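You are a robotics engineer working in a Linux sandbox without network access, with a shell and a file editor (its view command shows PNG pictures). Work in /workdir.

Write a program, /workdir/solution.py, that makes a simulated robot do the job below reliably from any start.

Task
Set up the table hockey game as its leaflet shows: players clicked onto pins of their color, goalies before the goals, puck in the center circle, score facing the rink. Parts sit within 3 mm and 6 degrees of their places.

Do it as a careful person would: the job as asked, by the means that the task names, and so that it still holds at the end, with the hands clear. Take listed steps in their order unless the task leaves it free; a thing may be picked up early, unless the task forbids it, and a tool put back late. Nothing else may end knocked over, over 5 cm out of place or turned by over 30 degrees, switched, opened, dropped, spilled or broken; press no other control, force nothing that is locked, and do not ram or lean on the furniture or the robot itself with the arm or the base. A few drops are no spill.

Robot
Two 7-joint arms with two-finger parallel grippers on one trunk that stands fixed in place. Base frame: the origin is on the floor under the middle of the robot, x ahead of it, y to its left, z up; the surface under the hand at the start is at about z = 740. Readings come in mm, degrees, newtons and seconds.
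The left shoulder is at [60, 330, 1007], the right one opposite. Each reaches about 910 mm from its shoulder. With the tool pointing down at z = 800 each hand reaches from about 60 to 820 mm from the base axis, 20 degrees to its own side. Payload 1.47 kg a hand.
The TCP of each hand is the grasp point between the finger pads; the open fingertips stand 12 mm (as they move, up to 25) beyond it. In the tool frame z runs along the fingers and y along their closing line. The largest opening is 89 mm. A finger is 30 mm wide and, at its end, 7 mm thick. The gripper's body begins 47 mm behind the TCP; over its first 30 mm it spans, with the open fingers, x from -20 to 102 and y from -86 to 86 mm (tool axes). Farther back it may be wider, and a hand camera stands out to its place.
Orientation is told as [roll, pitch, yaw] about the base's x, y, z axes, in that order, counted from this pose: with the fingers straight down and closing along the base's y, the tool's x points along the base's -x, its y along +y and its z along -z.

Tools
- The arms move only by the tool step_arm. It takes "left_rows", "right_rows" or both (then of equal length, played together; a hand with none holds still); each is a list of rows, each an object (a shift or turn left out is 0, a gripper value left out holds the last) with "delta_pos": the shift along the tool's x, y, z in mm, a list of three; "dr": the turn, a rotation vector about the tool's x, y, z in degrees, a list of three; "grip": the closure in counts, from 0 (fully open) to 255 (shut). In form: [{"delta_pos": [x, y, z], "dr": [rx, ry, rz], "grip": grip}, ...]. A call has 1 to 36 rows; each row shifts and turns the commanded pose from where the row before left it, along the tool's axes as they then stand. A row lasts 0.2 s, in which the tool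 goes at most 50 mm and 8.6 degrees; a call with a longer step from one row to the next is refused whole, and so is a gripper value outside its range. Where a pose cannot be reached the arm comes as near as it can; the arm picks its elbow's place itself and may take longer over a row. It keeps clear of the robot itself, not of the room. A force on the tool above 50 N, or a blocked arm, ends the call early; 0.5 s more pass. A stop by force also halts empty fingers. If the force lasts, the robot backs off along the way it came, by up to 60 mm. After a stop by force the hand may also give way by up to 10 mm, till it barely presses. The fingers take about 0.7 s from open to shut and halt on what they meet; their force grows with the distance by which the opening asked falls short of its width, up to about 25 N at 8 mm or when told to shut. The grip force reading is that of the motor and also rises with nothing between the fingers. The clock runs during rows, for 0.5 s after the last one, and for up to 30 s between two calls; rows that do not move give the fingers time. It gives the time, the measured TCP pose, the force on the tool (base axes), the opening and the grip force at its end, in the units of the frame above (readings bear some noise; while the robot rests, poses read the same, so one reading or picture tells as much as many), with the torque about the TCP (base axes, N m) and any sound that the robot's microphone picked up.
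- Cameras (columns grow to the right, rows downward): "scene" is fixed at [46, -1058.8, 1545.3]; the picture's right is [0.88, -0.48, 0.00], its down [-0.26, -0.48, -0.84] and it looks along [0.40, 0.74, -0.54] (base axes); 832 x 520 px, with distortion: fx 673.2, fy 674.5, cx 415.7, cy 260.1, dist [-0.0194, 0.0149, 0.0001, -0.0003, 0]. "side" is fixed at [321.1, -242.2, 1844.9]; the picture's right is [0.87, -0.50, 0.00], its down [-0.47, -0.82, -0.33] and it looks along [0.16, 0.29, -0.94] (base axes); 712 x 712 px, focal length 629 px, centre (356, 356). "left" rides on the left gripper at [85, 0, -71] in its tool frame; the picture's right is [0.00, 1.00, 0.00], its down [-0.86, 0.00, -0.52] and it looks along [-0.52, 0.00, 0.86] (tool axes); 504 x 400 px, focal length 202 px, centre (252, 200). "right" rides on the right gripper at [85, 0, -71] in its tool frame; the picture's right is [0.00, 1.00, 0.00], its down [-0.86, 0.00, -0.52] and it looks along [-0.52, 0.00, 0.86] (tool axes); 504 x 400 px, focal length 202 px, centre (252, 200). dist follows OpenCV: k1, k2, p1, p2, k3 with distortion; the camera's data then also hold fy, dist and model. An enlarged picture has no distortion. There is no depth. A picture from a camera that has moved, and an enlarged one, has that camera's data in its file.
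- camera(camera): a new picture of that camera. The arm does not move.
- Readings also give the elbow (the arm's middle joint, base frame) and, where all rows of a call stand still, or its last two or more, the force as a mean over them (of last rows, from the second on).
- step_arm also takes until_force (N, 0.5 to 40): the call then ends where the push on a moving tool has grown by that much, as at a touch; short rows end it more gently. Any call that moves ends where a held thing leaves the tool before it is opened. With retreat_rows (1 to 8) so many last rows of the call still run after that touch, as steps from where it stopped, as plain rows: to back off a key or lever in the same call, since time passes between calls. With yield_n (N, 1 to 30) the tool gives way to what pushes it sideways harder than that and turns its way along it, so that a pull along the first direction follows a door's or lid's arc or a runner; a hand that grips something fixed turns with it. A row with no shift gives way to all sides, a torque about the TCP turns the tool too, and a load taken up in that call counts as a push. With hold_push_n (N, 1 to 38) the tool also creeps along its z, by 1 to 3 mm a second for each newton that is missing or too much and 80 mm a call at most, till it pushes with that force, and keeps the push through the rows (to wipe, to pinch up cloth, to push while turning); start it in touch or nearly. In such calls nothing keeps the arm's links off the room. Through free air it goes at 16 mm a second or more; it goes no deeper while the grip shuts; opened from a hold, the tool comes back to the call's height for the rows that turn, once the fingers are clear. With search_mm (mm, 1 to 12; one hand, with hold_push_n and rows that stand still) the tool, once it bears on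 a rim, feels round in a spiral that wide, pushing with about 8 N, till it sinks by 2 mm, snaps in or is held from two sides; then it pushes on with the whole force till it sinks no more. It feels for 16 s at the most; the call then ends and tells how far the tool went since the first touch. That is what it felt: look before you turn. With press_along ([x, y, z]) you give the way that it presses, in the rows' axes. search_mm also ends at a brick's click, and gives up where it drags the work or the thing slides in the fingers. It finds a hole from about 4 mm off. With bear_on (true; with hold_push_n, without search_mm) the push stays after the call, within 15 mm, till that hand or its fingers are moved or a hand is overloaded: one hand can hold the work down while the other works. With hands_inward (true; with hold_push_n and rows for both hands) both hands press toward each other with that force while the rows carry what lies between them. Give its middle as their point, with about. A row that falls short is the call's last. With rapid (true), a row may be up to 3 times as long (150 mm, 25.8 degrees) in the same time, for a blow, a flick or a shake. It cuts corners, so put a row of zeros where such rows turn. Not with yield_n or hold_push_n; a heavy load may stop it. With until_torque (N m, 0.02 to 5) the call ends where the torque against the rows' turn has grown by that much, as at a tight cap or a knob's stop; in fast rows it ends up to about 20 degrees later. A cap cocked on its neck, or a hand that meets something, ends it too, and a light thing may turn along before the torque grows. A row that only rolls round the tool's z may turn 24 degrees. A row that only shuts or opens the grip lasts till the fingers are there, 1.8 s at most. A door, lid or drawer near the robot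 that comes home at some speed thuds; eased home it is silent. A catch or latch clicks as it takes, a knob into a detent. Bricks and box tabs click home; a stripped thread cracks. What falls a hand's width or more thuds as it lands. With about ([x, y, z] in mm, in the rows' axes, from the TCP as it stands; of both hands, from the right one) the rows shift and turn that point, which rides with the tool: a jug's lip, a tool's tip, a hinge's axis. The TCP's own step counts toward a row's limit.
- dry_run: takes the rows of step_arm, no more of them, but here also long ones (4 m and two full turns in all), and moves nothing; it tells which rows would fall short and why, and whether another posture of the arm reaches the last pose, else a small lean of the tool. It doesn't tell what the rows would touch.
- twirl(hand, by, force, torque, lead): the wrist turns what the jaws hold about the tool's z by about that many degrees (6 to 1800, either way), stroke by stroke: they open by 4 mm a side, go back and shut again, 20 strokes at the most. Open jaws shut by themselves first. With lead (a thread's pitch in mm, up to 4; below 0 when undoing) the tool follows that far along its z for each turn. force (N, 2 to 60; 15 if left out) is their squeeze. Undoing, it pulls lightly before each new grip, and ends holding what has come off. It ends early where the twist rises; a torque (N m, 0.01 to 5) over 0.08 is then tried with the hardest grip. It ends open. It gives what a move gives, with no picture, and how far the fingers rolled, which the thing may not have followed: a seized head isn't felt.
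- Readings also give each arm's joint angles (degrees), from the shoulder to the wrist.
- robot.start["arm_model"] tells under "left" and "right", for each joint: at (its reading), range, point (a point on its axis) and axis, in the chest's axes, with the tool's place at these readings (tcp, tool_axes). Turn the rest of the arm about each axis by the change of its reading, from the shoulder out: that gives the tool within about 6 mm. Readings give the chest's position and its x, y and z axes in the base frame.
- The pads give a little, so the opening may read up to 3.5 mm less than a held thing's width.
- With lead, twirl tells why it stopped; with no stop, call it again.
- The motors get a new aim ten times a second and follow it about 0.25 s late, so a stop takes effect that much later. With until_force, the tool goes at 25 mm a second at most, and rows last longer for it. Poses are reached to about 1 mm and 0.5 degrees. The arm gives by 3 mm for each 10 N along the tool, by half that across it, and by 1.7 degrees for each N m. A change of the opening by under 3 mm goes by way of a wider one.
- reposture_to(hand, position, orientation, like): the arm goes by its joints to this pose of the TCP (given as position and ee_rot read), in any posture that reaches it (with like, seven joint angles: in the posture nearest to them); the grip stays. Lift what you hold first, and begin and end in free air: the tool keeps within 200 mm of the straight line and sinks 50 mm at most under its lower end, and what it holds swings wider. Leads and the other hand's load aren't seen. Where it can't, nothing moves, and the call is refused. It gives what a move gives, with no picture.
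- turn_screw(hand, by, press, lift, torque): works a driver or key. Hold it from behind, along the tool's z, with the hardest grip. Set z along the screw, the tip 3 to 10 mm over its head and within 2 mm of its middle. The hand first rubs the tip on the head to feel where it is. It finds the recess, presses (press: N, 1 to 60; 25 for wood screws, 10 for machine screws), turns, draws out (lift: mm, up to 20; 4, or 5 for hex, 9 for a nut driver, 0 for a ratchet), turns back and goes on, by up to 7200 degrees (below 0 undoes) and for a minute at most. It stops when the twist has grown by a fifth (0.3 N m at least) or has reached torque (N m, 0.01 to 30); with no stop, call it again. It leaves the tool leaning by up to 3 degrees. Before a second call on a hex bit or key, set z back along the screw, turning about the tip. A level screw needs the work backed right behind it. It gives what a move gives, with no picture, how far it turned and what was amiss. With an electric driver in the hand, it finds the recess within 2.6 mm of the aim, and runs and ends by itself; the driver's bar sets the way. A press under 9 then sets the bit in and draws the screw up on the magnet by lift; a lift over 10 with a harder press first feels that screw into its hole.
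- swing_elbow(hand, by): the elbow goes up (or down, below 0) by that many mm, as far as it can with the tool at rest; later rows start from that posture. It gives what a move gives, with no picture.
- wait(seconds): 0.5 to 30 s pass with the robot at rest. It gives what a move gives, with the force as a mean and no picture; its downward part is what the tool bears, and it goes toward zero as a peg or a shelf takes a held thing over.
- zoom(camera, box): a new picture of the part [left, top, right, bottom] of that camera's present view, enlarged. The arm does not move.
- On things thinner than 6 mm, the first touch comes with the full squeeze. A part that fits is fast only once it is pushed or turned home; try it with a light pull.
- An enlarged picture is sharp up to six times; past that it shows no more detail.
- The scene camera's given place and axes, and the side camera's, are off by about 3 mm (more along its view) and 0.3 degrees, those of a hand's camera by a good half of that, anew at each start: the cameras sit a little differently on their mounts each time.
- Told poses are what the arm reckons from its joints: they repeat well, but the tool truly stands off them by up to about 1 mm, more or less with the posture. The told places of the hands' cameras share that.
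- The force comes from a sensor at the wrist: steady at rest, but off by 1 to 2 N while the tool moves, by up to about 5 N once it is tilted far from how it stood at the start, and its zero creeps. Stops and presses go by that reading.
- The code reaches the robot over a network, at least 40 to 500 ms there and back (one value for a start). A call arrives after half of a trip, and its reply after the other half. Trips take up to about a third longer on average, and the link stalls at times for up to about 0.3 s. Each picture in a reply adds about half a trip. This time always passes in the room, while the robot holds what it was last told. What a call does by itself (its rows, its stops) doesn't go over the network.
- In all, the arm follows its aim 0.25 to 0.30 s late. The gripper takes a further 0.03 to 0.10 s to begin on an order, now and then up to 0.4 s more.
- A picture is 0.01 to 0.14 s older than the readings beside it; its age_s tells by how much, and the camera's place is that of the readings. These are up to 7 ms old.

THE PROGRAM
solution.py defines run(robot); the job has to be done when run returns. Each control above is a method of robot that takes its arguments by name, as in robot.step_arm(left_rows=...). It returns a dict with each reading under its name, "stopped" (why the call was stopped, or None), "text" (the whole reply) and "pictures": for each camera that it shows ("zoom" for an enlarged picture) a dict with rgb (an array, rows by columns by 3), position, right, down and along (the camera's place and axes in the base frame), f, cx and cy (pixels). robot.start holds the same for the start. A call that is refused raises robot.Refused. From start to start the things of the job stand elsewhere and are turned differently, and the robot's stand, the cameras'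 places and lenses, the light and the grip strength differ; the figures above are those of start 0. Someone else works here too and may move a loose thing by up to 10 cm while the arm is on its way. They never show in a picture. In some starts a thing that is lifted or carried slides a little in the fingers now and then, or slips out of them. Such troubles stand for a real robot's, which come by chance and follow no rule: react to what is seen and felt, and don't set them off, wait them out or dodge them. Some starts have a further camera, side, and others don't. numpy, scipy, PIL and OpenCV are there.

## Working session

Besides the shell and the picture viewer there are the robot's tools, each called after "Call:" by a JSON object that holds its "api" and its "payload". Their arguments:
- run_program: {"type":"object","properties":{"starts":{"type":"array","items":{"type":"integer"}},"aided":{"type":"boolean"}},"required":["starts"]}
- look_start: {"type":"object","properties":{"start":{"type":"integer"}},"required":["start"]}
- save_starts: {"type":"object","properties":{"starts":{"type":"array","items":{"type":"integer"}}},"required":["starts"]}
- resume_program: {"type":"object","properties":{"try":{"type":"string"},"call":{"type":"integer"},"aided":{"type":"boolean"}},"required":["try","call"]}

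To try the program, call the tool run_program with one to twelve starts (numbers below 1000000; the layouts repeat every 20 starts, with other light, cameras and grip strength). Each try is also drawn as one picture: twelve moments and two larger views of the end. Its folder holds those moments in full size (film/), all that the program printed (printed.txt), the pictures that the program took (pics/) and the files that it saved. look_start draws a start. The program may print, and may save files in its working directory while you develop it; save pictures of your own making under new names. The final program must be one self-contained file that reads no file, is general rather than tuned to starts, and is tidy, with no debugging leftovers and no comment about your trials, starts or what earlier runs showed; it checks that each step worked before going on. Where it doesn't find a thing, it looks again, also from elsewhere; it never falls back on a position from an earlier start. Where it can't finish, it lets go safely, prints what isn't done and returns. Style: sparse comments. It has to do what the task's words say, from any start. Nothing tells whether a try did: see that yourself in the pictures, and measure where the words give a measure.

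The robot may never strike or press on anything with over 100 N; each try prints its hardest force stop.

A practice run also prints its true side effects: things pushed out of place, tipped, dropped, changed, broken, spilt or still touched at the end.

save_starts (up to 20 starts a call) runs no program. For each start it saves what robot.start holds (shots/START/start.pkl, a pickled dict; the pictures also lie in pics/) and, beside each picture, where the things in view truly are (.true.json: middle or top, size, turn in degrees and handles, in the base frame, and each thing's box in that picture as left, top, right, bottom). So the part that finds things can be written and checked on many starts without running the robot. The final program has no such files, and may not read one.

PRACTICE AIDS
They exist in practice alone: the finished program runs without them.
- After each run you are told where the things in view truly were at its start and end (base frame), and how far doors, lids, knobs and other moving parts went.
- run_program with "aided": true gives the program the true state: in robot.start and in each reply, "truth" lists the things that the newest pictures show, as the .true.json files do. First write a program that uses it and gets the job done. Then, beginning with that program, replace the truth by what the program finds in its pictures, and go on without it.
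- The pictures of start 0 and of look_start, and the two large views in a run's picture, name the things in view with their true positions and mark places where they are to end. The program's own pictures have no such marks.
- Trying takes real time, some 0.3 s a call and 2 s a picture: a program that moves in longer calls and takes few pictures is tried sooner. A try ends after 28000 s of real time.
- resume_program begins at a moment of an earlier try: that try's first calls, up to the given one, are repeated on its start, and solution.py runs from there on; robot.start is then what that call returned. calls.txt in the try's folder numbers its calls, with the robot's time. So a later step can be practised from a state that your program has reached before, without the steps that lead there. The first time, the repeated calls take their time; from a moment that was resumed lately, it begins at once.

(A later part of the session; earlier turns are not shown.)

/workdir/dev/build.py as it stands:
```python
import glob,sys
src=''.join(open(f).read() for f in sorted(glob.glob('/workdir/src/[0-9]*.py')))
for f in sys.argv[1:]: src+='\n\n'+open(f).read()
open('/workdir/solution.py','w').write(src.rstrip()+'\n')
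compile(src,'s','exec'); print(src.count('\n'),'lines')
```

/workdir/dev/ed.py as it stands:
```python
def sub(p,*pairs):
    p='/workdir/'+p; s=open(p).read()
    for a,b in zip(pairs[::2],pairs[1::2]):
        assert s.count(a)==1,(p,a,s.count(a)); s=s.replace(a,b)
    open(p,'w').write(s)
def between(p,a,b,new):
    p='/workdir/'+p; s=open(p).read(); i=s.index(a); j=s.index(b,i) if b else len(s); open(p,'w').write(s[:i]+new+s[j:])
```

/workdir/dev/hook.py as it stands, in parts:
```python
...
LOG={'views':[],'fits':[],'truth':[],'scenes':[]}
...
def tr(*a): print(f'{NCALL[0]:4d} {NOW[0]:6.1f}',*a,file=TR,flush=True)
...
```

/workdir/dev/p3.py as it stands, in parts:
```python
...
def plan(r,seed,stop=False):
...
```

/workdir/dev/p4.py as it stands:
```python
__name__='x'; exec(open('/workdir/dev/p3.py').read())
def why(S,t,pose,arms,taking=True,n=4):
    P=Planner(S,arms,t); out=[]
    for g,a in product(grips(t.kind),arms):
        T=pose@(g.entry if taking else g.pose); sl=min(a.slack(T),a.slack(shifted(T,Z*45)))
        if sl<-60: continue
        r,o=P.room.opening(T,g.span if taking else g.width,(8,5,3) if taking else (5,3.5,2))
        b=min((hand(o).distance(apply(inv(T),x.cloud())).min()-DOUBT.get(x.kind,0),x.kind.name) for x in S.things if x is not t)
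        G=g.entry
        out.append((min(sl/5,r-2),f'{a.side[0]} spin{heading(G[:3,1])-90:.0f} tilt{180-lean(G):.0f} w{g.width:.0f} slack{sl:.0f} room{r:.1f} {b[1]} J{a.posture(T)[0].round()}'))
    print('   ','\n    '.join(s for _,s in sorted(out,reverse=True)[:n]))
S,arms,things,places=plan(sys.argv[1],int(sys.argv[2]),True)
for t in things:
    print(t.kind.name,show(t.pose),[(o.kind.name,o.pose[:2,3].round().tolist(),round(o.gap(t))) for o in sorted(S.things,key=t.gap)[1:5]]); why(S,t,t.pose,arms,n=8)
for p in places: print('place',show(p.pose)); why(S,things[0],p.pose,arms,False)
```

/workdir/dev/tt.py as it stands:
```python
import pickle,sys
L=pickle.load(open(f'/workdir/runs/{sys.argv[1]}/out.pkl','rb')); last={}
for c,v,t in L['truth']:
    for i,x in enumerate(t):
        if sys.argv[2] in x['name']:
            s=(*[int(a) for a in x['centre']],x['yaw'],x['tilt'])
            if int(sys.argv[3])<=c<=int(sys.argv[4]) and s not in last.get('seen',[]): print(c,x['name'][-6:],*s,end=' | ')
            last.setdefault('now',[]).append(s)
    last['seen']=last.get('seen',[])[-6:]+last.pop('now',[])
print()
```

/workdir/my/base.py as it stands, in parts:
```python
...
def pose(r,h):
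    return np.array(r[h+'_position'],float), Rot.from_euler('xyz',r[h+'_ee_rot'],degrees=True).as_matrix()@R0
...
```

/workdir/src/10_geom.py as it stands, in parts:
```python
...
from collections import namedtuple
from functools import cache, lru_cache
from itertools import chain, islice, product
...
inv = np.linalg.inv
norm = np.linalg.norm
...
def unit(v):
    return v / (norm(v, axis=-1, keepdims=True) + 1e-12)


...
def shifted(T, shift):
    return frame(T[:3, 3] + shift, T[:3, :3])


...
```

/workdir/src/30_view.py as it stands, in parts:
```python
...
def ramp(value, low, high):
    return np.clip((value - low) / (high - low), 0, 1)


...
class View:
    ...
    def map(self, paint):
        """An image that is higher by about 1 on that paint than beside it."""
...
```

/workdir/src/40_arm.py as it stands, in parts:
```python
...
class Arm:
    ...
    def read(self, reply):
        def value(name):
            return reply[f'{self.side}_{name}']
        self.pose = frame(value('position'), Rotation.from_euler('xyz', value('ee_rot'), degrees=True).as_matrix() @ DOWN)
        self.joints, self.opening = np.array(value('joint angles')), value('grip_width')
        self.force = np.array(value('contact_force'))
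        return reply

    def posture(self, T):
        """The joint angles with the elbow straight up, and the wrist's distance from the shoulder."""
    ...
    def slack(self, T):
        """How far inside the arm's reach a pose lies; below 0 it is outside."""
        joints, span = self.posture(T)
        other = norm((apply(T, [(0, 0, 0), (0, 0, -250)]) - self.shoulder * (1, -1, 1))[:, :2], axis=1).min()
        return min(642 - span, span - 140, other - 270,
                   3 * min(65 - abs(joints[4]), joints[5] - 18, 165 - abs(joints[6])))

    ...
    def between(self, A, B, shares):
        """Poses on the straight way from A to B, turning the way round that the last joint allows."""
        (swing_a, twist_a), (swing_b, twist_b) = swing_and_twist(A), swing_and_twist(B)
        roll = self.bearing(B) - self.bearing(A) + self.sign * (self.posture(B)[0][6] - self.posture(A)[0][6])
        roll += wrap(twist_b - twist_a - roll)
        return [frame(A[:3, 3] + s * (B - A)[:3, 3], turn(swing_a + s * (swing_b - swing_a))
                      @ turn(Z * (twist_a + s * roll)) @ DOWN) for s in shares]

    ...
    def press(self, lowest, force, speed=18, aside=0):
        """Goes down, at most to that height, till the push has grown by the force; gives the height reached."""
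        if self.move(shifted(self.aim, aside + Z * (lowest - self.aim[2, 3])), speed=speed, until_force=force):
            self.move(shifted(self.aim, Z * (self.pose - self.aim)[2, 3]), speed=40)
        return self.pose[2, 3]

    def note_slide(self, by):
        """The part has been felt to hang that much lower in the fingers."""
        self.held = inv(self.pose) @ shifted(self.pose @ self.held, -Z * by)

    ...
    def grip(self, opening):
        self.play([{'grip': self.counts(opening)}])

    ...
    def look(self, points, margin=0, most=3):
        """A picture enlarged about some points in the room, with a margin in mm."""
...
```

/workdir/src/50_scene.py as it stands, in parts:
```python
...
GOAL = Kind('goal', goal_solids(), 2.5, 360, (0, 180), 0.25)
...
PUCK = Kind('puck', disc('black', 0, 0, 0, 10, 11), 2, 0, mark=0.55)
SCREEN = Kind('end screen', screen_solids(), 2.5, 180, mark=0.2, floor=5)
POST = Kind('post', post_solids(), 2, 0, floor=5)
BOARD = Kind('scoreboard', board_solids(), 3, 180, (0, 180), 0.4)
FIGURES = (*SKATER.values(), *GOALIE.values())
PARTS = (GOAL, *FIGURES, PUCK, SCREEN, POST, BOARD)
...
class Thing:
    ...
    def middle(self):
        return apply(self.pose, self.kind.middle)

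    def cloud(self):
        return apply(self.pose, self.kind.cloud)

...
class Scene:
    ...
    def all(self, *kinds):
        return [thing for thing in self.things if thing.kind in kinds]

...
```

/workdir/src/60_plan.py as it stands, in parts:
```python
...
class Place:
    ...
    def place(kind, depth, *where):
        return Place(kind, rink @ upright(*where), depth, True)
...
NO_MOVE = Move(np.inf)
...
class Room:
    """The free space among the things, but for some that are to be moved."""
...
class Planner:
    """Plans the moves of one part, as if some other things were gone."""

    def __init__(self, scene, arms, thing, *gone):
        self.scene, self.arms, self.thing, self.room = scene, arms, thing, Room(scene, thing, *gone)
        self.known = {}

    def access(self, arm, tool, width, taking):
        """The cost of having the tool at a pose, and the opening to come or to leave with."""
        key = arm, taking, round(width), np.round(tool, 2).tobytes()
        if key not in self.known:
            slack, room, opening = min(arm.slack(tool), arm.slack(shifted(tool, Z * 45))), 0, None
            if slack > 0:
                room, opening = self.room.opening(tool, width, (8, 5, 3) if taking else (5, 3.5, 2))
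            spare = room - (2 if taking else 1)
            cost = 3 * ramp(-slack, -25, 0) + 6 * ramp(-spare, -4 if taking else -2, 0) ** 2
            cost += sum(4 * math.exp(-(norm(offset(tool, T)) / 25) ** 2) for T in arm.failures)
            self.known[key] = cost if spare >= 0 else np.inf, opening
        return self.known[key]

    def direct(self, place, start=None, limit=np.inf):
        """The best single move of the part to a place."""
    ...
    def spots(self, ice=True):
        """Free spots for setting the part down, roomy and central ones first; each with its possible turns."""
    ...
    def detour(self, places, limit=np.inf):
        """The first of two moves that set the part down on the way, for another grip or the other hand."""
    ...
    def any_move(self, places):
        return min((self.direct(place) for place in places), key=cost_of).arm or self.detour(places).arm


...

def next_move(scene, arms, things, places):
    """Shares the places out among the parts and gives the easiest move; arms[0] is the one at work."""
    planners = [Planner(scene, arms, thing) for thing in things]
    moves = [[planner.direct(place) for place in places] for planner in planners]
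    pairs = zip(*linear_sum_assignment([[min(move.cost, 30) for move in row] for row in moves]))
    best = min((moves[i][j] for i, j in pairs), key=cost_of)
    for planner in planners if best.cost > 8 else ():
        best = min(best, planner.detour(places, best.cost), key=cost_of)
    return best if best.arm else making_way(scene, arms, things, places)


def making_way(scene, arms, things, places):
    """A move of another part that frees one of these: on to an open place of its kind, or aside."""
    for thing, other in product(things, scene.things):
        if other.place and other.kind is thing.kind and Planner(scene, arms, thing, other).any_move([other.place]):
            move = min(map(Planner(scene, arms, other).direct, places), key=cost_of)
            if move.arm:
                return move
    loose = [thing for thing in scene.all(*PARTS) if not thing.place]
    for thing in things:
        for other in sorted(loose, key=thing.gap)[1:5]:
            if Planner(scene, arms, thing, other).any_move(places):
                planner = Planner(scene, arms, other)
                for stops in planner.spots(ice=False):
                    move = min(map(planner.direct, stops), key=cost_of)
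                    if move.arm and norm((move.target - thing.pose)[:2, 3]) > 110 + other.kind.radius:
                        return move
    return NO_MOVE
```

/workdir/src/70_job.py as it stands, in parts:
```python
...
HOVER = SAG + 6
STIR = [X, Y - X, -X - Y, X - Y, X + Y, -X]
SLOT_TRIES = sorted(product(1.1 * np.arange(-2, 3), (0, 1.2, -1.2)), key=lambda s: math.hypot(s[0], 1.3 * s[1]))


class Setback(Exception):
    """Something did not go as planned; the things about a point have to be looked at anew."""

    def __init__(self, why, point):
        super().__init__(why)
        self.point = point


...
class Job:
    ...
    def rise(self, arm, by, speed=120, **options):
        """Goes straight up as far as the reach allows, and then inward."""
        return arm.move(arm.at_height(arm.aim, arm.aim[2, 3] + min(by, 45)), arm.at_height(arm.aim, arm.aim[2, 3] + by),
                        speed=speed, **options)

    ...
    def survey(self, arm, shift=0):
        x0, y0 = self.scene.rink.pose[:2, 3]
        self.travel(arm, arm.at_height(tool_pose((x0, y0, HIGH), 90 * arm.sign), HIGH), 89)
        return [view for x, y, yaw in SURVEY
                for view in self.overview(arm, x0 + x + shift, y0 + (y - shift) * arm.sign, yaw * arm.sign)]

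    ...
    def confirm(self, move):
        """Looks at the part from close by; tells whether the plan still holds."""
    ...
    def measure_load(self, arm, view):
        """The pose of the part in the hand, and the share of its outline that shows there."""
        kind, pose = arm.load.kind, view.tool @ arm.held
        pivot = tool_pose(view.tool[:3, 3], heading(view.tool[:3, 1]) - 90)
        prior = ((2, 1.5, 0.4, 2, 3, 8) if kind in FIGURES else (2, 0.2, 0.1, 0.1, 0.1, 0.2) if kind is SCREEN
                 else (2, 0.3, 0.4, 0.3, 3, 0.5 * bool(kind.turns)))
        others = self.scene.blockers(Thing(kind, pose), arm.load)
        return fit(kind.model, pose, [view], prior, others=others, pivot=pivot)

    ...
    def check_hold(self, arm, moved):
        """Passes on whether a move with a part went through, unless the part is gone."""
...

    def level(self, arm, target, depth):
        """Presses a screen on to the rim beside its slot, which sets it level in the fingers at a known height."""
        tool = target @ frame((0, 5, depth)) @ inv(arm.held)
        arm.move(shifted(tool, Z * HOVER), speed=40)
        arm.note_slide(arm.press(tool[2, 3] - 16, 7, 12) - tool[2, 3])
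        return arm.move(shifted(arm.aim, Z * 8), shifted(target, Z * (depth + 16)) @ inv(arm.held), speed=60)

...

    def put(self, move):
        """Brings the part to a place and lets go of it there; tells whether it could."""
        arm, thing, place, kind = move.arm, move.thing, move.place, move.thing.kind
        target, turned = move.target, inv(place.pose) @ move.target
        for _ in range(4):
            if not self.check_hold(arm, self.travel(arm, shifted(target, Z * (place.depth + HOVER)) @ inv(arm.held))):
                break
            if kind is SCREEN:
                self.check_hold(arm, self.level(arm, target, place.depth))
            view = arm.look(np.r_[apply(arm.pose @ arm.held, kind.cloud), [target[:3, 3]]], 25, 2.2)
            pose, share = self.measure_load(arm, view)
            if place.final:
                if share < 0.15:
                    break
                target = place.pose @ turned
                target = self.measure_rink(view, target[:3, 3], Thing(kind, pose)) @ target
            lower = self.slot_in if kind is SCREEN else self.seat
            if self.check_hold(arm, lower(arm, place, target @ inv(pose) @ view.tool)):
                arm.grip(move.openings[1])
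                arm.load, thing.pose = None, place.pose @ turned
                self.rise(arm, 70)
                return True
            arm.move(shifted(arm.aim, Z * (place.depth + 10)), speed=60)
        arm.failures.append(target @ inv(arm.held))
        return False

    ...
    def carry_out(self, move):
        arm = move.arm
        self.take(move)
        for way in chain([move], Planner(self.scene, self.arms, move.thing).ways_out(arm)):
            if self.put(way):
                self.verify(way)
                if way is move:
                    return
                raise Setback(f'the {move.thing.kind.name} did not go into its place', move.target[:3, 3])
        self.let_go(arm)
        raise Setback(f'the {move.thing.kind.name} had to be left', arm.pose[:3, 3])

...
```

```bash
cd /workdir; for r in runs/02[1-4]_start*; do grep -HE "step_arm|reposture" $r/trace.txt | grep -vE "FORCE|search_mm|hold_push|reposture_to \{'hand': '(left|right)'\} \[[^]]*\] \[[^]]*\] [0-9.]+ *$" | awk '$2>6' | grep -v "stops so far: 1, the hardest at 50 N$" | sed -E 's/ +/ /g; s/runs.//; s/.trace.txt//' | cut -c1-330 | head -6; done
```

```text
022_start27: 339 692.8 step_arm {'until_force': 12} [511.0, -283.7, 818.5] [-13.9, 17.1, -11.0] 16.7 stops so far: 1, the hardest at 50 N / stopped in row 5 (right hand): the force on the tool passed its limit at 50 N (the readings are from after the stop); the commanded pose is now the measured one
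022_start27: 466 912.9 step_arm {} [576.3, -289.4, 863.6] [0.9, 0.0, -1.0] 0.0 stops so far: 1, the hardest at 50 N / stopped in row 8 (right hand): the held thing left the tool; the commanded pose is now the measured one
022_start37: 310 753.4 step_arm {} [467.2, -148.5, 880.2] [0.2, 0.2, 0.1] 14.4 heard: pop
022_start39: 293 637.1 step_arm {} [390.3, -137.1, 805.2] [5.7, 1.2, -1.2] 23.6 heard: snap
022_start39: 294 638.4 step_arm {} [388.7, -137.4, 823.0] [0.5, 0.2, 1.2] 23.6 heard: pop
022_start39: 300 647.5 step_arm {} [389.1, -137.6, 804.7] [7.9, 0.3, -2.0] 23.6 heard: snap
022_start39: 301 648.8 step_arm {} [386.1, -137.9, 822.1] [0.3, 0.0, 0.9] 23.6 heard: pop
022_start48: 365 733.0 step_arm {} [719.1, -435.8, 882.8] [-0.3, 0.2, 0.0] 0.0 stopped in row 6 (right hand): the held thing left the tool; the commanded pose is now the measured one
024_start37: 293 737.5 step_arm {} [394.7, 13.1, 851.0] [0.1, 0.0, -0.2] 24.0 heard: pop
024_start38: 174 380.7 step_arm {'until_force': 4} [280.3, 316.3, 829.4] [-0.2, 0.3, 0.2] 43.6 left hand out of reach, approached as far as the arm can: row 3 (row 3: the arm would meet the robot's body; short by 4.0 mm and 0.0 degrees)
```

```bash
cd /workdir; grep -h "  width" runs/02[1-4]_start*/trace.txt | sed -E 's/.*J \[//; s/\]//' | awk '{print $6, $5, $3, $9}' | sort -n | head -30 | tr '\n' '|'; echo; python3 dev/sum.py 024_start39 024_start41 024_start49 024_start53 024_start54 024_start27 024_start37 024_start38 024_start56 | grep -E "==|SETBACK|NOSEAT|SEARCH|OPENING|!s" | grep -v " post " | cut -c1-420
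```

```text
-15 -5 144 53|7 31 12 13|20 0 -10 9|21 -2 -4 2|21 7 18 7|22 -15 2 3|23 2 62 11|24 -2 -17 2|24 0 0 0|24 2 12 2|24 3 5 4|25 -1 62 6|25 0 2 1|25 2 -17 1|25 33 58 33|26 -4 21 4|26 -5 29 5|26 3 -7 2|27 -22 20 11|27 -8 24 8|27 -8 25 8|27 1 1 0|27 1 20 1|27 2 -3 1|27 2 6 2|28 -1 39 1|28 -14 37 13|28 -14 37 14|28 -2 61 2|28 -4 -8 5|
== 024_start39
82 goal l c1.0 t10 see[0. 0.1 0. ] 0.78 w65.2 d43 H[-1.3 0.1 -0.4 -0.1 0.1 0. ] 0.88 R(0.,-0.2) SEARCH[-5.3, 3.0, -1.2] ok V(1.2,1.3,0.5) 0.35 R(-1.8,0.)
244 oskate r c0.0 t0 see[0.5 -0.4 1.2] 0.66 w24.0 d0 H[0.1 -0.5 -0.2 0.3 0.7 3.5] 0.52 R(2.,-0.1) SEARCH[-1.0, -0.2, -7.6] ok V(-1.4,0.1,3.4) 0.54 R(0.8,-0.3)
== 024_start41
141 pskate l c0.2 t0 !repose see[-0.1 -0.5 -0.6] 0.86 w24.0 d38 H[1.2 0.2 0.1 0.1 0.5 1.4] 0.78 R(-0.1,-0.2) SEARCH[0.1, 0.4, -0.7] ok V(0.1,0.,-0.1) 0.84 R(0.,-0.3)
175 pskate l c0.0 t0 see[0.2 0.8 -0.2] 0.84 w24.0 d16 H[-0.4 0.1 -0.1 -0.1 0.8 0.9] 0.78 R(-0.3,0.3) SEARCH[0.3, 1.3, -7.7] ok V(0.1,0.,-0.7) 0.81 R(-0.,-0.2)
190 pgoali l c0.9 t0 see[0.3 0. 0.4] 0.80 w24.0 d3 H[-0.7 0.3 -0.2 -0.3 1.1 0.3] 0.79 R(0.1,-0.3) SEARCH[0.0, 0.7, -0.8] ok V(-0.1,0.4,0.3) 0.77 R(-0.3,-0.1)
== 024_start49
184 pskate l c1.5 t10 see[0.6 -0.8 -4.9] 0.88 w24.1 d16 H[-0.5 0.1 -0.1 0.2 0.7 -0. ] 0.77 R(-0.4,-0.2) SEARCH[-0.2, 0.6, -8.0] ok V(-0.1,0.1,-0.1) 0.87 R(-0.1,-0.2)
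== 024_start53
171 pskate l c0.2 t0 see[-0.5 0.2 -0.8] 0.76 w24.0 d42 H[1.8 -0.9 0.3 0.1 -0.9 -1.4] 0.66 R(-0.2,0.3) SEARCH[0.5, 1.1, -7.7] ok V(-0.9,0.4,-1.) 0.61 R(-0.2,0.1)
187 pgoali l c1.1 t0 !repose see[0.2 -0. 0.4] 0.84 w24.0 d40 H[-0.2 -0.3 -0. -0.5 0.7 0.6] 0.80 R(-0.3,-0.1) SEARCH[-1.5, 0.7, -7.7] ok V(-0.1,0.4,0.1) 0.77 R(-0.5,-0.1)
274 oskate r c3.1 t10 see[-0.4 -0. 0.1] 0.75 w23.7 d16 H[3.1 0.2 0.2 0.1 -2.1 1.2] 0.53 R(1.3,-0.) NOSEAT [-0.7 0.7 11.5] 24.0 w24.0 d11 H[1.8 0.7 0. 0.1 -1.1 -0. ] 0.58 R(0.8,-0.3) SEARCH[-2.3, -0.1, -8.0] ok V(-1.3,0.1,-2.4) 0.59 R(-0.,-0.1)
== 024_start54
122 pskate r c0.0 t0 !repose see[0.8 -0.8 0.9] 0.81 w24.1 d57 H[1.6 -0.9 0.3 -0. -0.2 1.5] 0.68 R(0.3,-0.4) NOSEAT [0.3 0.7 10.7] 24.1 w24.1 d33 H[-0.3 -0.7 0. 0.3 2.1 1.3] 0.68 R(-0.1,-0.1) ok V(0.1,0.2,-0.1) 0.81 R(0.,0.)
158 pskate l c0.2 t0 !repose see[0.1 0.5 -0.5] 0.85 w24.1 d5 H[0.8 -0.2 -0. 0. 0.3 0.7] 0.76 R(-0.7,0.8) SEARCH[-0.7, 0.6, -0.8] ok V(-0.2,0.8,-0.5) 0.80 R(-0.6,0.6)
271 ogoali r c1.5 t0 see[0.8 -0.3 1.1] 0.74 w24.1 d5 H[-0.8 0.5 -0.1 0.5 0.9 2.2] 0.43 R(0.8,0.4) SEARCH[-0.7, 0.2, -0.8] ok V(-0.5,-0.2,0.9) 0.40 R(0.2,0.)
== 024_start27
113 pskate l c0.0 t0 !repose see[-0. 1.1 0.4] 0.83 w23.5 d31 H[2.5 0.4 0.5 0. -1.2 0.8] 0.80 R(-0.3,-0.3) NOSEAT [-0.5 -0.3 11.5] 24.0 w24.0 d61 H[0.4 -0. -0.1 -0.1 0.6 0.5] 0.81 R(-0.3,-0.2) ok V(0.4,0.4,-0.3) 0.85 R(0.3,0.1)
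153 pskate l c0.0 t0 !repose see[0. -0.1 0.4] 0.81 w23.5 d42 H[2.6 0.4 0.4 0. -1.1 0.7] 0.73 R(-0.2,-0.1) NOSEAT [0.3 0.2 11.1] 24.0 w24.0 d70 H[0.3 -0.3 -0.1 -0.3 0.7 0.7] 0.77 R(-0.2,0.2) ok V(0.4,-0.,-0.1) 0.85 R(0.4,-0.3)
== 024_start37
153 pskate l c0.0 t0 see[0.3 -0. 0.9] 0.84 w23.6 d2 H[1.7 0.4 0.2 -0.1 0.4 1.1] 0.75 R(0.3,0.2) SEARCH[-1.2, 1.1, -8.3] ok V(0.1,0.3,-0.) 0.80 R(-0.2,0.1)
== 024_start38
126 pskate l c0.2 t0 !repose see[1.1 0.6 1.6] 0.86 w23.7 d21 H[2.2 0.3 0.4 -0.1 -0.1 0.7] 0.79 R(-0.2,-0.4) NOSEAT [0.8 -0.8 12.2] 24.1 w24.1 d63 H[-1.9 0.4 -0.3 -0. 1.9 0.3] 0.80 R(0.3,0.) ok V(0.2,0.5,-0.5) 0.85 R(0.1,0.2)
167 pskate l c1.0 t10 see[1.5 0.4 0.9] 0.90 ! left hand out of reach, approached as far as the arm can: row 3 (row 3: the arm would mee w0.0 d80 SETBACK the purple skater could not be gripped (array([276.2 FOUND 27 lacking [] 0s
189 pgoali l c1.2 t0 see[0.4 0.6 0.9] 0.69 w24.1 d10 H[-0.2 0. -0. -0.3 0.9 -0.6] 0.77 R(0.4,0.2) SEARCH[-0.3, 0.8, -7.7] ok V(0.1,0.6,-0.2) 0.82 R(-0.1,0.1)
205 pskate l c1.4 t0 see[-0.1 -0.3 -2.2] 0.80 w24.1 d19 H[3.1 0.3 0.3 -0.2 -0.5 0.8] 0.71 R(-0.2,0.2) NOSEAT [1.1 -0.2 11.9] 24.1 w24.1 d16 H[1.5 -0. 0.2 -0.2 0.2 0.4] 0.72 R(-0.,0.) SEARCH[-0.5, 0.4, -7.8] ok V(-0.2,0.5,-0.3) 0.85 R(-0.4,0.2)
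368 end sc l c2.0 t20 see[0. -0.3 0.3] 0.99 w5.6 d19 H[-1.8 0.2 -0. -0. -0. 0.1] 0.71 R(0.5,-0.6) NOSEAT [1.8 -1. 17.9] 6.0 w6.0 d8 H[-3. 0.2 0. -0. 0. 0. ] 0.76 R(0.3,-0.5) ok V(-0.4,0.3,0.5) 0.89 R(0.5,-0.2)
== 024_start56
82 goal r c0.2 t0 see[0.5 0.7 0.2] 0.64 w65.3 d2 H[0.8 0.2 -0.1 -0. 1.1 0. ] 0.62 R(0.1,0.2) SEARCH[-1.8, 0.0, -1.3] ok V(-1.7,0.7,0.2) 0.60 R(-1.6,-0.5)
129 pskate l c0.0 t0 see[-0. 1.2 -0.6] 0.87 w23.7 d35 H[-0.1 0.2 -0.2 0.6 0.9 1.2] 0.77 R(0.6,-0.2) SEARCH[-0.2, 1.5, -7.7] ok V(0.4,0.6,-0.1) 0.80 R(0.1,0.3)
234 oskate r c0.0 t0 see[0.4 0.7 0.5] 0.73 w23.7 d33 H[-0.1 -0.4 -0.1 0.3 0.8 3.3] 0.52 R(-0.4,-0.1) SEARCH[-1.2, 0.4, -7.8] ok V(-1.2,0.1,3.1) 0.51 R(0.,-0.2)
280 ogoali r c5.0 t10 see[-0.8 0.5 1.8] 0.60 w24.0 d15 H[-0.8 0.3 -0.1 -0.5 0.7 1.7] 0.39 R(0.3,0.) SEARCH[-1.4, -0.3, -7.6] ok V(-0.8,-0.2,1.2) 0.41 R(0.2,-0.)
```

```bash
cd /workdir; grep -l -E "slipped out" runs/*/trace.txt; for r in $(grep -l -E "slipped out" runs/*/trace.txt); do echo "== $r"; grep -B7 -A1 "slipped out" $r | sed -E 's/ +/ /g' | cut -c1-230; done; for r in runs/022_start*; do grep -A8 "MOVE post" $r/trace.txt | grep "  seat" | sed -E 's/ +/ /g' | tr '\n' ' '; done
```

```text
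runs/022_start27/trace.txt
runs/022_start48/trace.txt
== runs/022_start27/trace.txt
 463 908.4 width 63.2 J [ 22 20 -16 120 4 40 96] drift 8
 464 909.6 step_arm {} [555.5, -273.6, 819.2] [-1.5, 0.0, -9.3] 63.2 stops so far: 1, the hardest at 50 N
 465 910.7 step_arm {} [569.5, -271.5, 825.0] [-1.3, -1.3, -9.1] 63.2 stops so far: 1, the hardest at 50 N
 466 912.9 step_arm {} [576.3, -289.4, 863.6] [0.9, 0.0, -1.0] 0.0 stops so far: 1, the hardest at 50 N / stopped in row 8 (right hand): the held thing left the tool; the commanded pose is now the measured one
 466 912.9 OPENING 63.2 0.0 [576.3, -289.4, 863.6]
 467 913.8 step_arm {} [576.1, -289.7, 863.8] [0.2, -0.1, 0.4] 0.0 stops so far: 1, the hardest at 50 N
 467 913.8 width 0.0 J [ 18 16 -14 116 2 48 71] drift 5
 467 913.8 SETBACK the goal slipped out (array([ 576.1, -289.7, 863.8]),)
 468 920.8 step_arm {} [575.9, -290.5, 1050.0] [0.2, -0.1, 0.4] 88.8 stops so far: 1, the hardest at 50 N
== runs/022_start48/trace.txt
 356 711.0 MOVE post right cost 0.0 from [ 719. -434.5 745.3] yaw 91.1 lean 0.0 to [ 685.8 -210.9 760.1] yaw -90.1 lean 0.0 depth 20 grip [ 0. 0. 91.9] spin 0 tilt 0 w 9.9 (26, 20) 0s
 358 719.4 reposture_to {'hand': 'right'} [210.5, -590.2, 1080.1] [-0.1, 0.2, 0.5] 20.8 
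 361 725.2 rec confirm post v 107 [ 0.1 -0.7 0. ] 0.77
 364 730.8 width 9.6 J [-26 51 27 68 -23 66 91] drift 23
 365 733.0 step_arm {} [719.1, -435.8, 882.8] [-0.3, 0.2, 0.0] 0.0 stopped in row 6 (right hand): the held thing left the tool; the commanded pose is now the measured one
 365 733.0 OPENING 9.6 0.0 [719.1, -435.8, 882.8]
 366 733.9 width 0.0 J [-25 48 28 65 -21 72 90] drift 21
 366 733.9 SETBACK the post slipped out (array([ 719. , -435.8, 882.7]),)
 376 751.1 rec refresh post holder v 108 [-0.7 0.1 -0.6] 0.50
 336 651.5 seat True [ 0.1 0.8 -0.4] 9.9  351 690.2 seat True [0. 0.5 1.3] 9.6  408 828.1 seat True [ 1.1 -0.3 0.4] 9.7  424 867.2 seat True [ 0.4 0.4 -1.1] 9.7  370 775.2 seat True [0.4 0.6 1.3] 9.7  383 800.6 seat True [ 0.9 0.2 -0. ] 10.1  408 974.3 seat True [-0. 0.2 0.7] 9.6  423 1018.1 seat True [ 0.4 0.7 -0.1] 9.6  382 832.8 seat True [ 0.2 -0.6 -0.9] 9.6  397 872.3 seat True [ 1.2 0.5 -0.3] 9.6  353 708.2 seat True [0.1 0.7 0.1] 9.6  386 776.0 seat True [0.1 0.8 0.5] 9.6  442 843.2 seat True [0.6 0.2 0. ] 9.5  458 881.1 seat True [ 0.4 0.6 -0.4] 9.5  346 771.0 seat True [0.3 0.3 0.4] 9.6  359 800.5 seat True [ 0.2 -0.1 0.3] 9.6 
```

```bash
cd /workdir; export OMP_NUM_THREADS=1 OPENBLAS_NUM_THREADS=1; cat > /tmp/e.py <<'E'
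exec(open('/workdir/dev/ed.py').read())
sub('src/70_job.py',
"SLOT_TRIES = sorted(product(1.1 * np.arange(-2, 3), (0, 1.2, -1.2)), key=lambda s: math.hypot(s[0], 1.3 * s[1]))\n",
"""
# for parts that go into a hole: a spot on its rim, the forces for touching that and for going in, the offsets to try
Hole = namedtuple('Hole', 'beside touch push tries')
HOLES = {SCREEN: Hole((0, 5, 0), 7, 2.5, sorted(product(1.1 * np.arange(-2, 3), (0, 1.2, -1.2)), key=norm)),
         POST: Hole((12, 0, 0), 3, 9, sorted(product(1.8 * np.arange(-2, 3), repeat=2), key=norm)[:13])}
""",
"""        prior = ((2, 1.5, 0.4, 2, 3, 8) if kind in FIGURES else (2, 0.2, 0.1, 0.1, 0.1, 0.2) if kind is SCREEN
                 else (2, 0.3, 0.4, 0.3, 3, 0.5 * bool(kind.turns)))
""",
"""        prior = PLAY.get(kind, (2, 0.3, 0.4, 0.3, 3, 0.5 * bool(kind.turns)))
""",
"""

class Setback(""","""# how far a part may lie off its pose in the fingers: across, along the closing line, down, and the turns about these
PLAY = {SCREEN: (2, 0.2, 0.1, 0.1, 0.1, 0.2), POST: (1, 0.3, 0.4, 0.3, 0.5, 0),
        **dict.fromkeys(FIGURES, (2, 1.5, 0.4, 2, 3, 8))}


class Setback(""",
"""            if kind is SCREEN:
                self.check_hold(arm, self.level(arm, target, place.depth))
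""","""            if kind in HOLES:
                self.check_hold(arm, self.level(arm, place, target))
""",
"lower = self.slot_in if kind is SCREEN else self.seat","lower = self.slot_in if kind in HOLES else self.seat")
between('src/70_job.py','    def level(','    def put(','''    def level(self, arm, place, target):
        """Presses the part on to the rim beside its hole, which tells its height and sets a screen level."""
        hole, over = HOLES[place.kind], shifted(target, Z * place.depth)
        tool = shifted(over, place.pose[:3, :3] @ hole.beside) @ inv(arm.held)
        arm.move(shifted(tool, Z * HOVER), speed=40)
        arm.note_slide(arm.press(tool[2, 3] - 16, hole.touch, 12) - tool[2, 3])
        return arm.move(shifted(arm.aim, Z * 8), shifted(over, Z * 16) @ inv(arm.held), speed=60)

    def slot_in(self, arm, place, tool):
        """Feels for the hole with single touches, as dragging the part would turn it in the fingers."""
        hole, bottom, rim = HOLES[place.kind], tool[2, 3], tool[2, 3] + place.depth
        for spot in hole.tries:
            arm.move(shifted(tool, place.pose[:3, :2] @ spot + Z * (place.depth + 4)), speed=20, until_force=3)
            last, height = rim, arm.press(bottom - 6, hole.push, 2.5 + hole.push)
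            while bottom + 2 < height < last - 3:
                last, height = height, arm.press(bottom - 6, 1.2 * hole.push, 5)
            if height < bottom + 2:
                return height > bottom - 5
            if height > rim + 2.5:
                break
            arm.move(shifted(arm.aim, Z * (rim + 4 - height)), speed=20)
        return False

''')
sub('src/40_arm.py',"joints[5] - 18,","joints[5] - 10,")
sub('src/60_plan.py',
'''    """Plans the moves of one part, as if some other things were gone."""

    def __init__(self, scene, arms, thing, *gone):
        self.scene, self.arms, self.thing, self.room = scene, arms, thing, Room(scene, thing, *gone)
        self.known = {}
''','''    """Plans the moves of one part, with a margin round the hand and as if some other things were gone."""

    def __init__(self, scene, arms, margin, thing, *gone):
        self.scene, self.arms, self.margin, self.thing = scene, arms, margin, thing
        self.room, self.known = Room(scene, thing, *gone), {}
''',
'''            spare = room - (2 if taking else 1)
''','''            spare = room - self.margin * (1 if taking else 0.5)
''',
'''            cost += sum(4 * math''','''            cost += 8 * ramp(-arm.posture(tool)[0][5], -24, -12)  # a nearly straight wrist may flip
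            cost += sum(4 * math''',
"self.known[key] = cost if spare >= 0 else np.inf, opening","self.known[key] = cost if slack > 0 and spare >= 0 else np.inf, opening")
between('src/60_plan.py','def next_move(',None,'''def next_move(scene, arms, things, places):
    """The move to make next, with less room round the hand only if need be; arms[0] is the one at work."""
    for margin, choose in product((2, 0), (easiest_move, making_way)):
        move = choose(partial(Planner, scene, arms, margin), scene, things, places)
        if move.arm:
            return move
    return NO_MOVE


def easiest_move(plan, scene, things, places):
    """Shares the places out among the parts and gives the easiest of these moves."""
    planners = [plan(thing) for thing in things]
    moves = [[planner.direct(place) for place in places] for planner in planners]
    pairs = zip(*linear_sum_assignment([[min(move.cost, 30) for move in row] for row in moves]))
    best = min((moves[i][j] for i, j in pairs), key=cost_of)
    for planner in planners if best.cost > 8 else ():
        best = min(best, planner.detour(places, best.cost), key=cost_of)
    return best


def making_way(plan, scene, things, places):
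    """A move of another part that frees one of these: on to an open place of its kind, or aside."""
    for thing, other in product(things, scene.things):
        if other.place and other.kind is thing.kind and plan(thing, other).any_move([other.place]):
            move = min(map(plan(other).direct, places), key=cost_of)
            if move.arm:
                return move
    loose = [thing for thing in scene.all(*PARTS) if not thing.place]
    for thing in things:
        for other in sorted(loose, key=thing.gap)[1:5]:
            if plan(thing, other).any_move(places):
                planner = plan(other)
                for stops in planner.spots(ice=False):
                    move = min(map(planner.direct, stops), key=cost_of)
                    if move.arm and norm((move.target - thing.pose)[:2, 3]) > 110 + other.kind.radius:
                        return move
    return NO_MOVE
''')
sub('src/10_geom.py',"import cache, lru_cache","import cache, lru_cache, partial")
sub('src/70_job.py',"Planner(self.scene, self.arms, move.thing).ways_out","Planner(self.scene, self.arms, 1, move.thing).ways_out")
E
python3 /tmp/e.py; sed -i 's/Planner(S,arms,t)/Planner(S,arms,2,t)/' dev/p4.py; ls dev/scenes; python3 dev/p3.py 0,1,2 024_start55
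```

```text
020_start0.pkl
020_start10.pkl
020_start2.pkl
020_start3.pkl
020_start4.pkl
020_start6.pkl
022_start25.pkl
022_start27.pkl
022_start31.pkl
022_start32.pkl
022_start37.pkl
022_start38.pkl
022_start39.pkl
022_start48.pkl
022_start54.pkl
022_start56.pkl
024_start55.pkl
15 0 [ 470. -121.] 27 20 10s goalr19
15 1 [ 470. -121.] 27 20 3s goalr20
15 2 [ 470. -121.] 27 20 9s goalr19
```

```bash
cd /workdir; export OMP_NUM_THREADS=1 OPENBLAS_NUM_THREADS=1; sed -i 's/hole.push, 2.5 + hole.push)/hole.push, 2 * hole.push)/' src/70_job.py; (python3 dev/p3.py 0,1,2 020_start0 024_start41 020_start2 020_start3 020_start4 022_start25 020_start6 022_start27 022_start48 024_start49 > /tmp/a.txt 2>&1 &); python3 dev/p3.py 0,1,2 020_start10 022_start31 022_start32 024_start53 022_start54 022_start56 022_start37 022_start38 022_start39 > /tmp/b.txt 2>&1; sleep 30; cat /tmp/a.txt /tmp/b.txt
```

```text
0 0 [570.  31.] 27 20 3s goalr5
0 1 [570.  31.] 27 20 3s goalr5
0 2 [570.  31.] 27 20 2s goalr5
1 0 [ 470. -120.] 27 20 1s 
1 1 [ 470. -120.] 27 20 1s 
1 2 [ 470. -120.] 27 20 1s 
2 0 [420.  30.] 27 20 1s 
2 1 [420.  30.] 27 20 1s 
2 2 [420.  30.] 27 20 1s 
3 0 [ 521. -121.] 27 20 2s skaterl5 puckl6 scorebr5
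3 1 [ 521. -121.] 27 20 2s skaterl5 puckl6 scorebr5
3 2 [ 521. -121.] 27 20 2s skaterl5 puckl6 scorebr5
4 0 [ 469. -170.] 27 21 3s skaterl7 skaterr12*H
4 1 [ 469. -170.] 27 21 3s skaterl7 skaterr12*H
4 2 [ 469. -170.] 27 21 4s skaterl7 skaterr12*H
5 0 [420.  29.] 27 20 2s 
5 1 [420.  29.] 27 20 2s 
5 2 [420.  29.] 27 20 1s 
6 0 [520. -20.] 27 20 2s goaliel5
6 1 [520. -20.] 27 20 2s goaliel5
6 2 [520. -20.] 27 20 3s goaliel5
7 0 [ 570. -120.] 27 21 2s screenr0R
7 1 [ 570. -120.] 27 21 2s screenr0R
7 2 [ 570. -120.] 27 21 2s screenr0R
8 0 [ 570. -170.] 27 21 1s screenr0R
8 1 [ 570. -170.] 27 21 1s screenr0R
8 2 [ 570. -170.] 27 21 1s screenr0R
9 0 [419.  29.] 26 19 1s 
9 1 [419.  29.] 26 19 1s 
9 2 [419.  29.] 26 19 1s 
10 0 [ 620. -120.] 27 21 3s screenr1R screenl5
10 1 [ 620. -120.] 27 21 3s screenr1R screenl5
10 2 [ 620. -120.] 27 21 2s screenr1R screenl5
11 0 [570. -70.] 27 22 7s scorebr5* screenr1R scorebr7
11 1 [570. -70.] 27 22 6s scorebr4* screenr1R
11 2 [570. -70.] 27 22 7s scorebr5* screenr1R
12 0 [519. -20.] 27 20 1s 
12 1 [519. -20.] 27 20 1s 
12 2 [519. -20.] 27 20 1s 
13 0 [ 470. -170.] 27 20 2s 
13 1 [ 470. -170.] 27 20 2s 
13 2 [ 470. -170.] 27 20 1s 
14 0 [520. -70.] 27 20 1s 
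14 1 [520. -70.] 27 20 1s 
14 2 [520. -70.] 27 20 1s 
16 0 [ 470. -121.] 27 20 2s goalier6
16 1 [ 470. -121.] 27 20 2s goalier6
16 2 [ 470. -121.] 27 20 2s goalier6
17 0 [470. -20.] 27 21 4s goalier0* goalr5
17 1 [470. -20.] 27 21 4s goalier0* goalr7
17 2 [470. -20.] 27 21 4s goalier0* goalr8
18 0 [470. -70.] 27 20 1s 
18 1 [470. -70.] 27 20 1s 
18 2 [470. -70.] 27 20 1s 
19 0 [ 469. -171.] 27 20 1s 
19 1 [ 469. -171.] 27 20 1s 
19 2 [ 469. -171.] 27 20 1s 
```

```bash
cd /workdir; ls runs/019_start2 runs/024_start27; grep -l -E "left the tool|slipped" runs/*/*.txt; head -c 600 runs/024_start27/calls.txt; grep -h -B3 -A2 -E "left the tool|slipped" runs/0[01]*/*.txt runs/02[01]*/*.txt | cut -c1-260 | head -40; python3 dev/tt.py 022_start48 post 356 380
```

```text
runs/019_start2:
calls.txt
film
film.png
out.pkl
pics
printed.txt
solution.py
trace.txt

runs/024_start27:
calls.txt
film
film.png
out.pkl
pics
printed.txt
solution.py
trace.txt
runs/021_start33/printed.txt
runs/022_start27/printed.txt
runs/022_start27/trace.txt
runs/022_start48/printed.txt
runs/022_start48/trace.txt
1 4.0 s step_arm
2 6.7 s reposture_to
3 10.3 s step_arm
4 12.8 s reposture_to
5 18.2 s step_arm
6 18.3 s zoom
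7 20.9 s step_arm
8 21.0 s zoom
9 25.1 s step_arm
10 25.2 s zoom
11 32.2 s step_arm
12 32.4 s zoom
13 36.0 s step_arm
14 36.1 s zoom
15 40.0 s step_arm
16 40.1 s zoom
17 42.9 s step_arm
18 44.4 s step_arm
19 44.4 s zoom
20 44.6 s zoom
21 46.9 s step_arm
22 46.9 s zoom
23 47.1 s zoom
24 49.3 s step_arm
25 49.5 s zoom
26 49.7 s zoom
27 52.5 s step_arm
28 52.6 s zoom
29 52.8 s zoom
30 55.9 s step_arm
31 55.9 s zoom
32 56.1 s zoom
33 58.9 s step_arm
34 59.0 s zoom
35 59.2 s zoom
36 61.6 s EXIT the scoreboard slipped out
364 d post 719 -434 795 -89.0 0 | 365 d post 719 -435 795 -90.0 0 | 
```

```bash
cd /workdir; tail -12 runs/021_start33/trace.txt | sed -E 's/ +/ /g' | cut -c1-240; python3 dev/tt.py 021_start33 "toy scoreb" 300 400; ls runs/021_start33/film | tail -5
```

```text
 352 749.3 fit measure_load post v 101 [ 0.7 -0.2 0.1 -0.3 0.3 0. ] 0.84
 352 749.3 fit measure_rink rink v 101 [ 0.3 0.2 -0.2 0. 0. 0.1] 0.25
 354 754.7 step_arm {'until_force': 12} [586.3, -210.5, 852.1] [-0.4, 0.5, 1.1] 9.8 stopped in row 15 (right hand): FORCE got
 354 754.7 seat True [0.4 0.3 0.4] 9.8
 357 757.7 fit verify post v 102 [-0.2 0.8 0. 0. 0. -0. ] 0.88
 357 757.7 fit measure_rink rink v 102 [-0.4 -0. 0.2 -0. 0. -0.1] 0.64
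 357 757.7 MOVE scoreboard right cost 0.1 from [ 737.3 -460.6 740. ] yaw 101.3 lean 0.0 to [ 585.6 -170.1 843.9] yaw -90.3 lean 0.0 depth 16 grip [ 0. 0. 44.] spin 0 tilt 0 w 22.0 (38, 32) 0s
 359 767.0 reposture_to {'hand': 'right'} [210.3, -590.0, 1080.1] [-0.3, 0.7, 0.4] 20.7 
 361 772.4 rec confirm scoreboard v 103 [0.3 0.2 0.4] 0.42
 364 778.6 width 21.8 J [-24 60 24 60 -23 65 78] drift 23
 375 800.8 FOUND 27 lacking [] 1s
 375 800.8 END cpu 130s
365 eboard 741 -458 763 107.0 0 | 
07_348s.png
08_435s.png
09_598s.png
10_702s.png
11_802s.png
```

```bash
cd /workdir; cat > dev/drop.py <<'E'
_finish=Job.finish
def finish(self):
    S=self.scene
    if abs(S.rink.pose[0,3]-470)<20: return _finish(self)
    g=np.random.default_rng(int(S.rink.pose[:2,3].sum()))
    figs=S.all(*FIGURES); g.shuffle(figs)
    for thing in figs[:9]+S.all(GOAL,PUCK)+S.all(SCREEN)[:1]+S.all(POST)[:1]+S.all(BOARD):
        if thing not in S.things: continue
        move=min(map(Planner(S,self.arms,2,thing).direct,[p for st in self.steps for p in st if p.kind is thing.kind]),key=cost_of)
        if not move.arm: continue
        try:
            self.confirm(move); arm,grip=move.arm,move.grip
            tool=thing.pose@grip.entry
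            arm.move(shifted(tool,45*unit(Z-tool[2,1]*tool[:3,1])),speed=120,opening=move.openings[0])
            if not arm.move(tool,speed=25,until_force=4):
                self.rise(arm,70); continue
            arm.grip(0); h=g.choice([15,25,35,45])
            self.rise(arm,h,60); arm.grip(arm.opening+14); self.rise(arm,115-h,opening=89)
            v=arm.look(thing.cloud(),70)
            T=[t for t in LOG['truth'][-1][2] if thing.kind.name.split()[-1] in t['name'].split()[-1]]
            t=min(T,key=lambda t:norm(np.array(t['centre'])-thing.middle())) if T else None
            tr('DROP',thing.kind.name,h,'v',v.n,t and ((np.array(t['centre'])-thing.middle()).round(),t['tilt'],t['yaw']))
        except Setback as e: tr('SB',e); self.rise(move.arm,100)
    for arm in list(self.arms): self.survey(arm)
Job.finish=finish
E
python3 dev/build.py dev/hook.py dev/drop.py
```

```text
1591 lines
```

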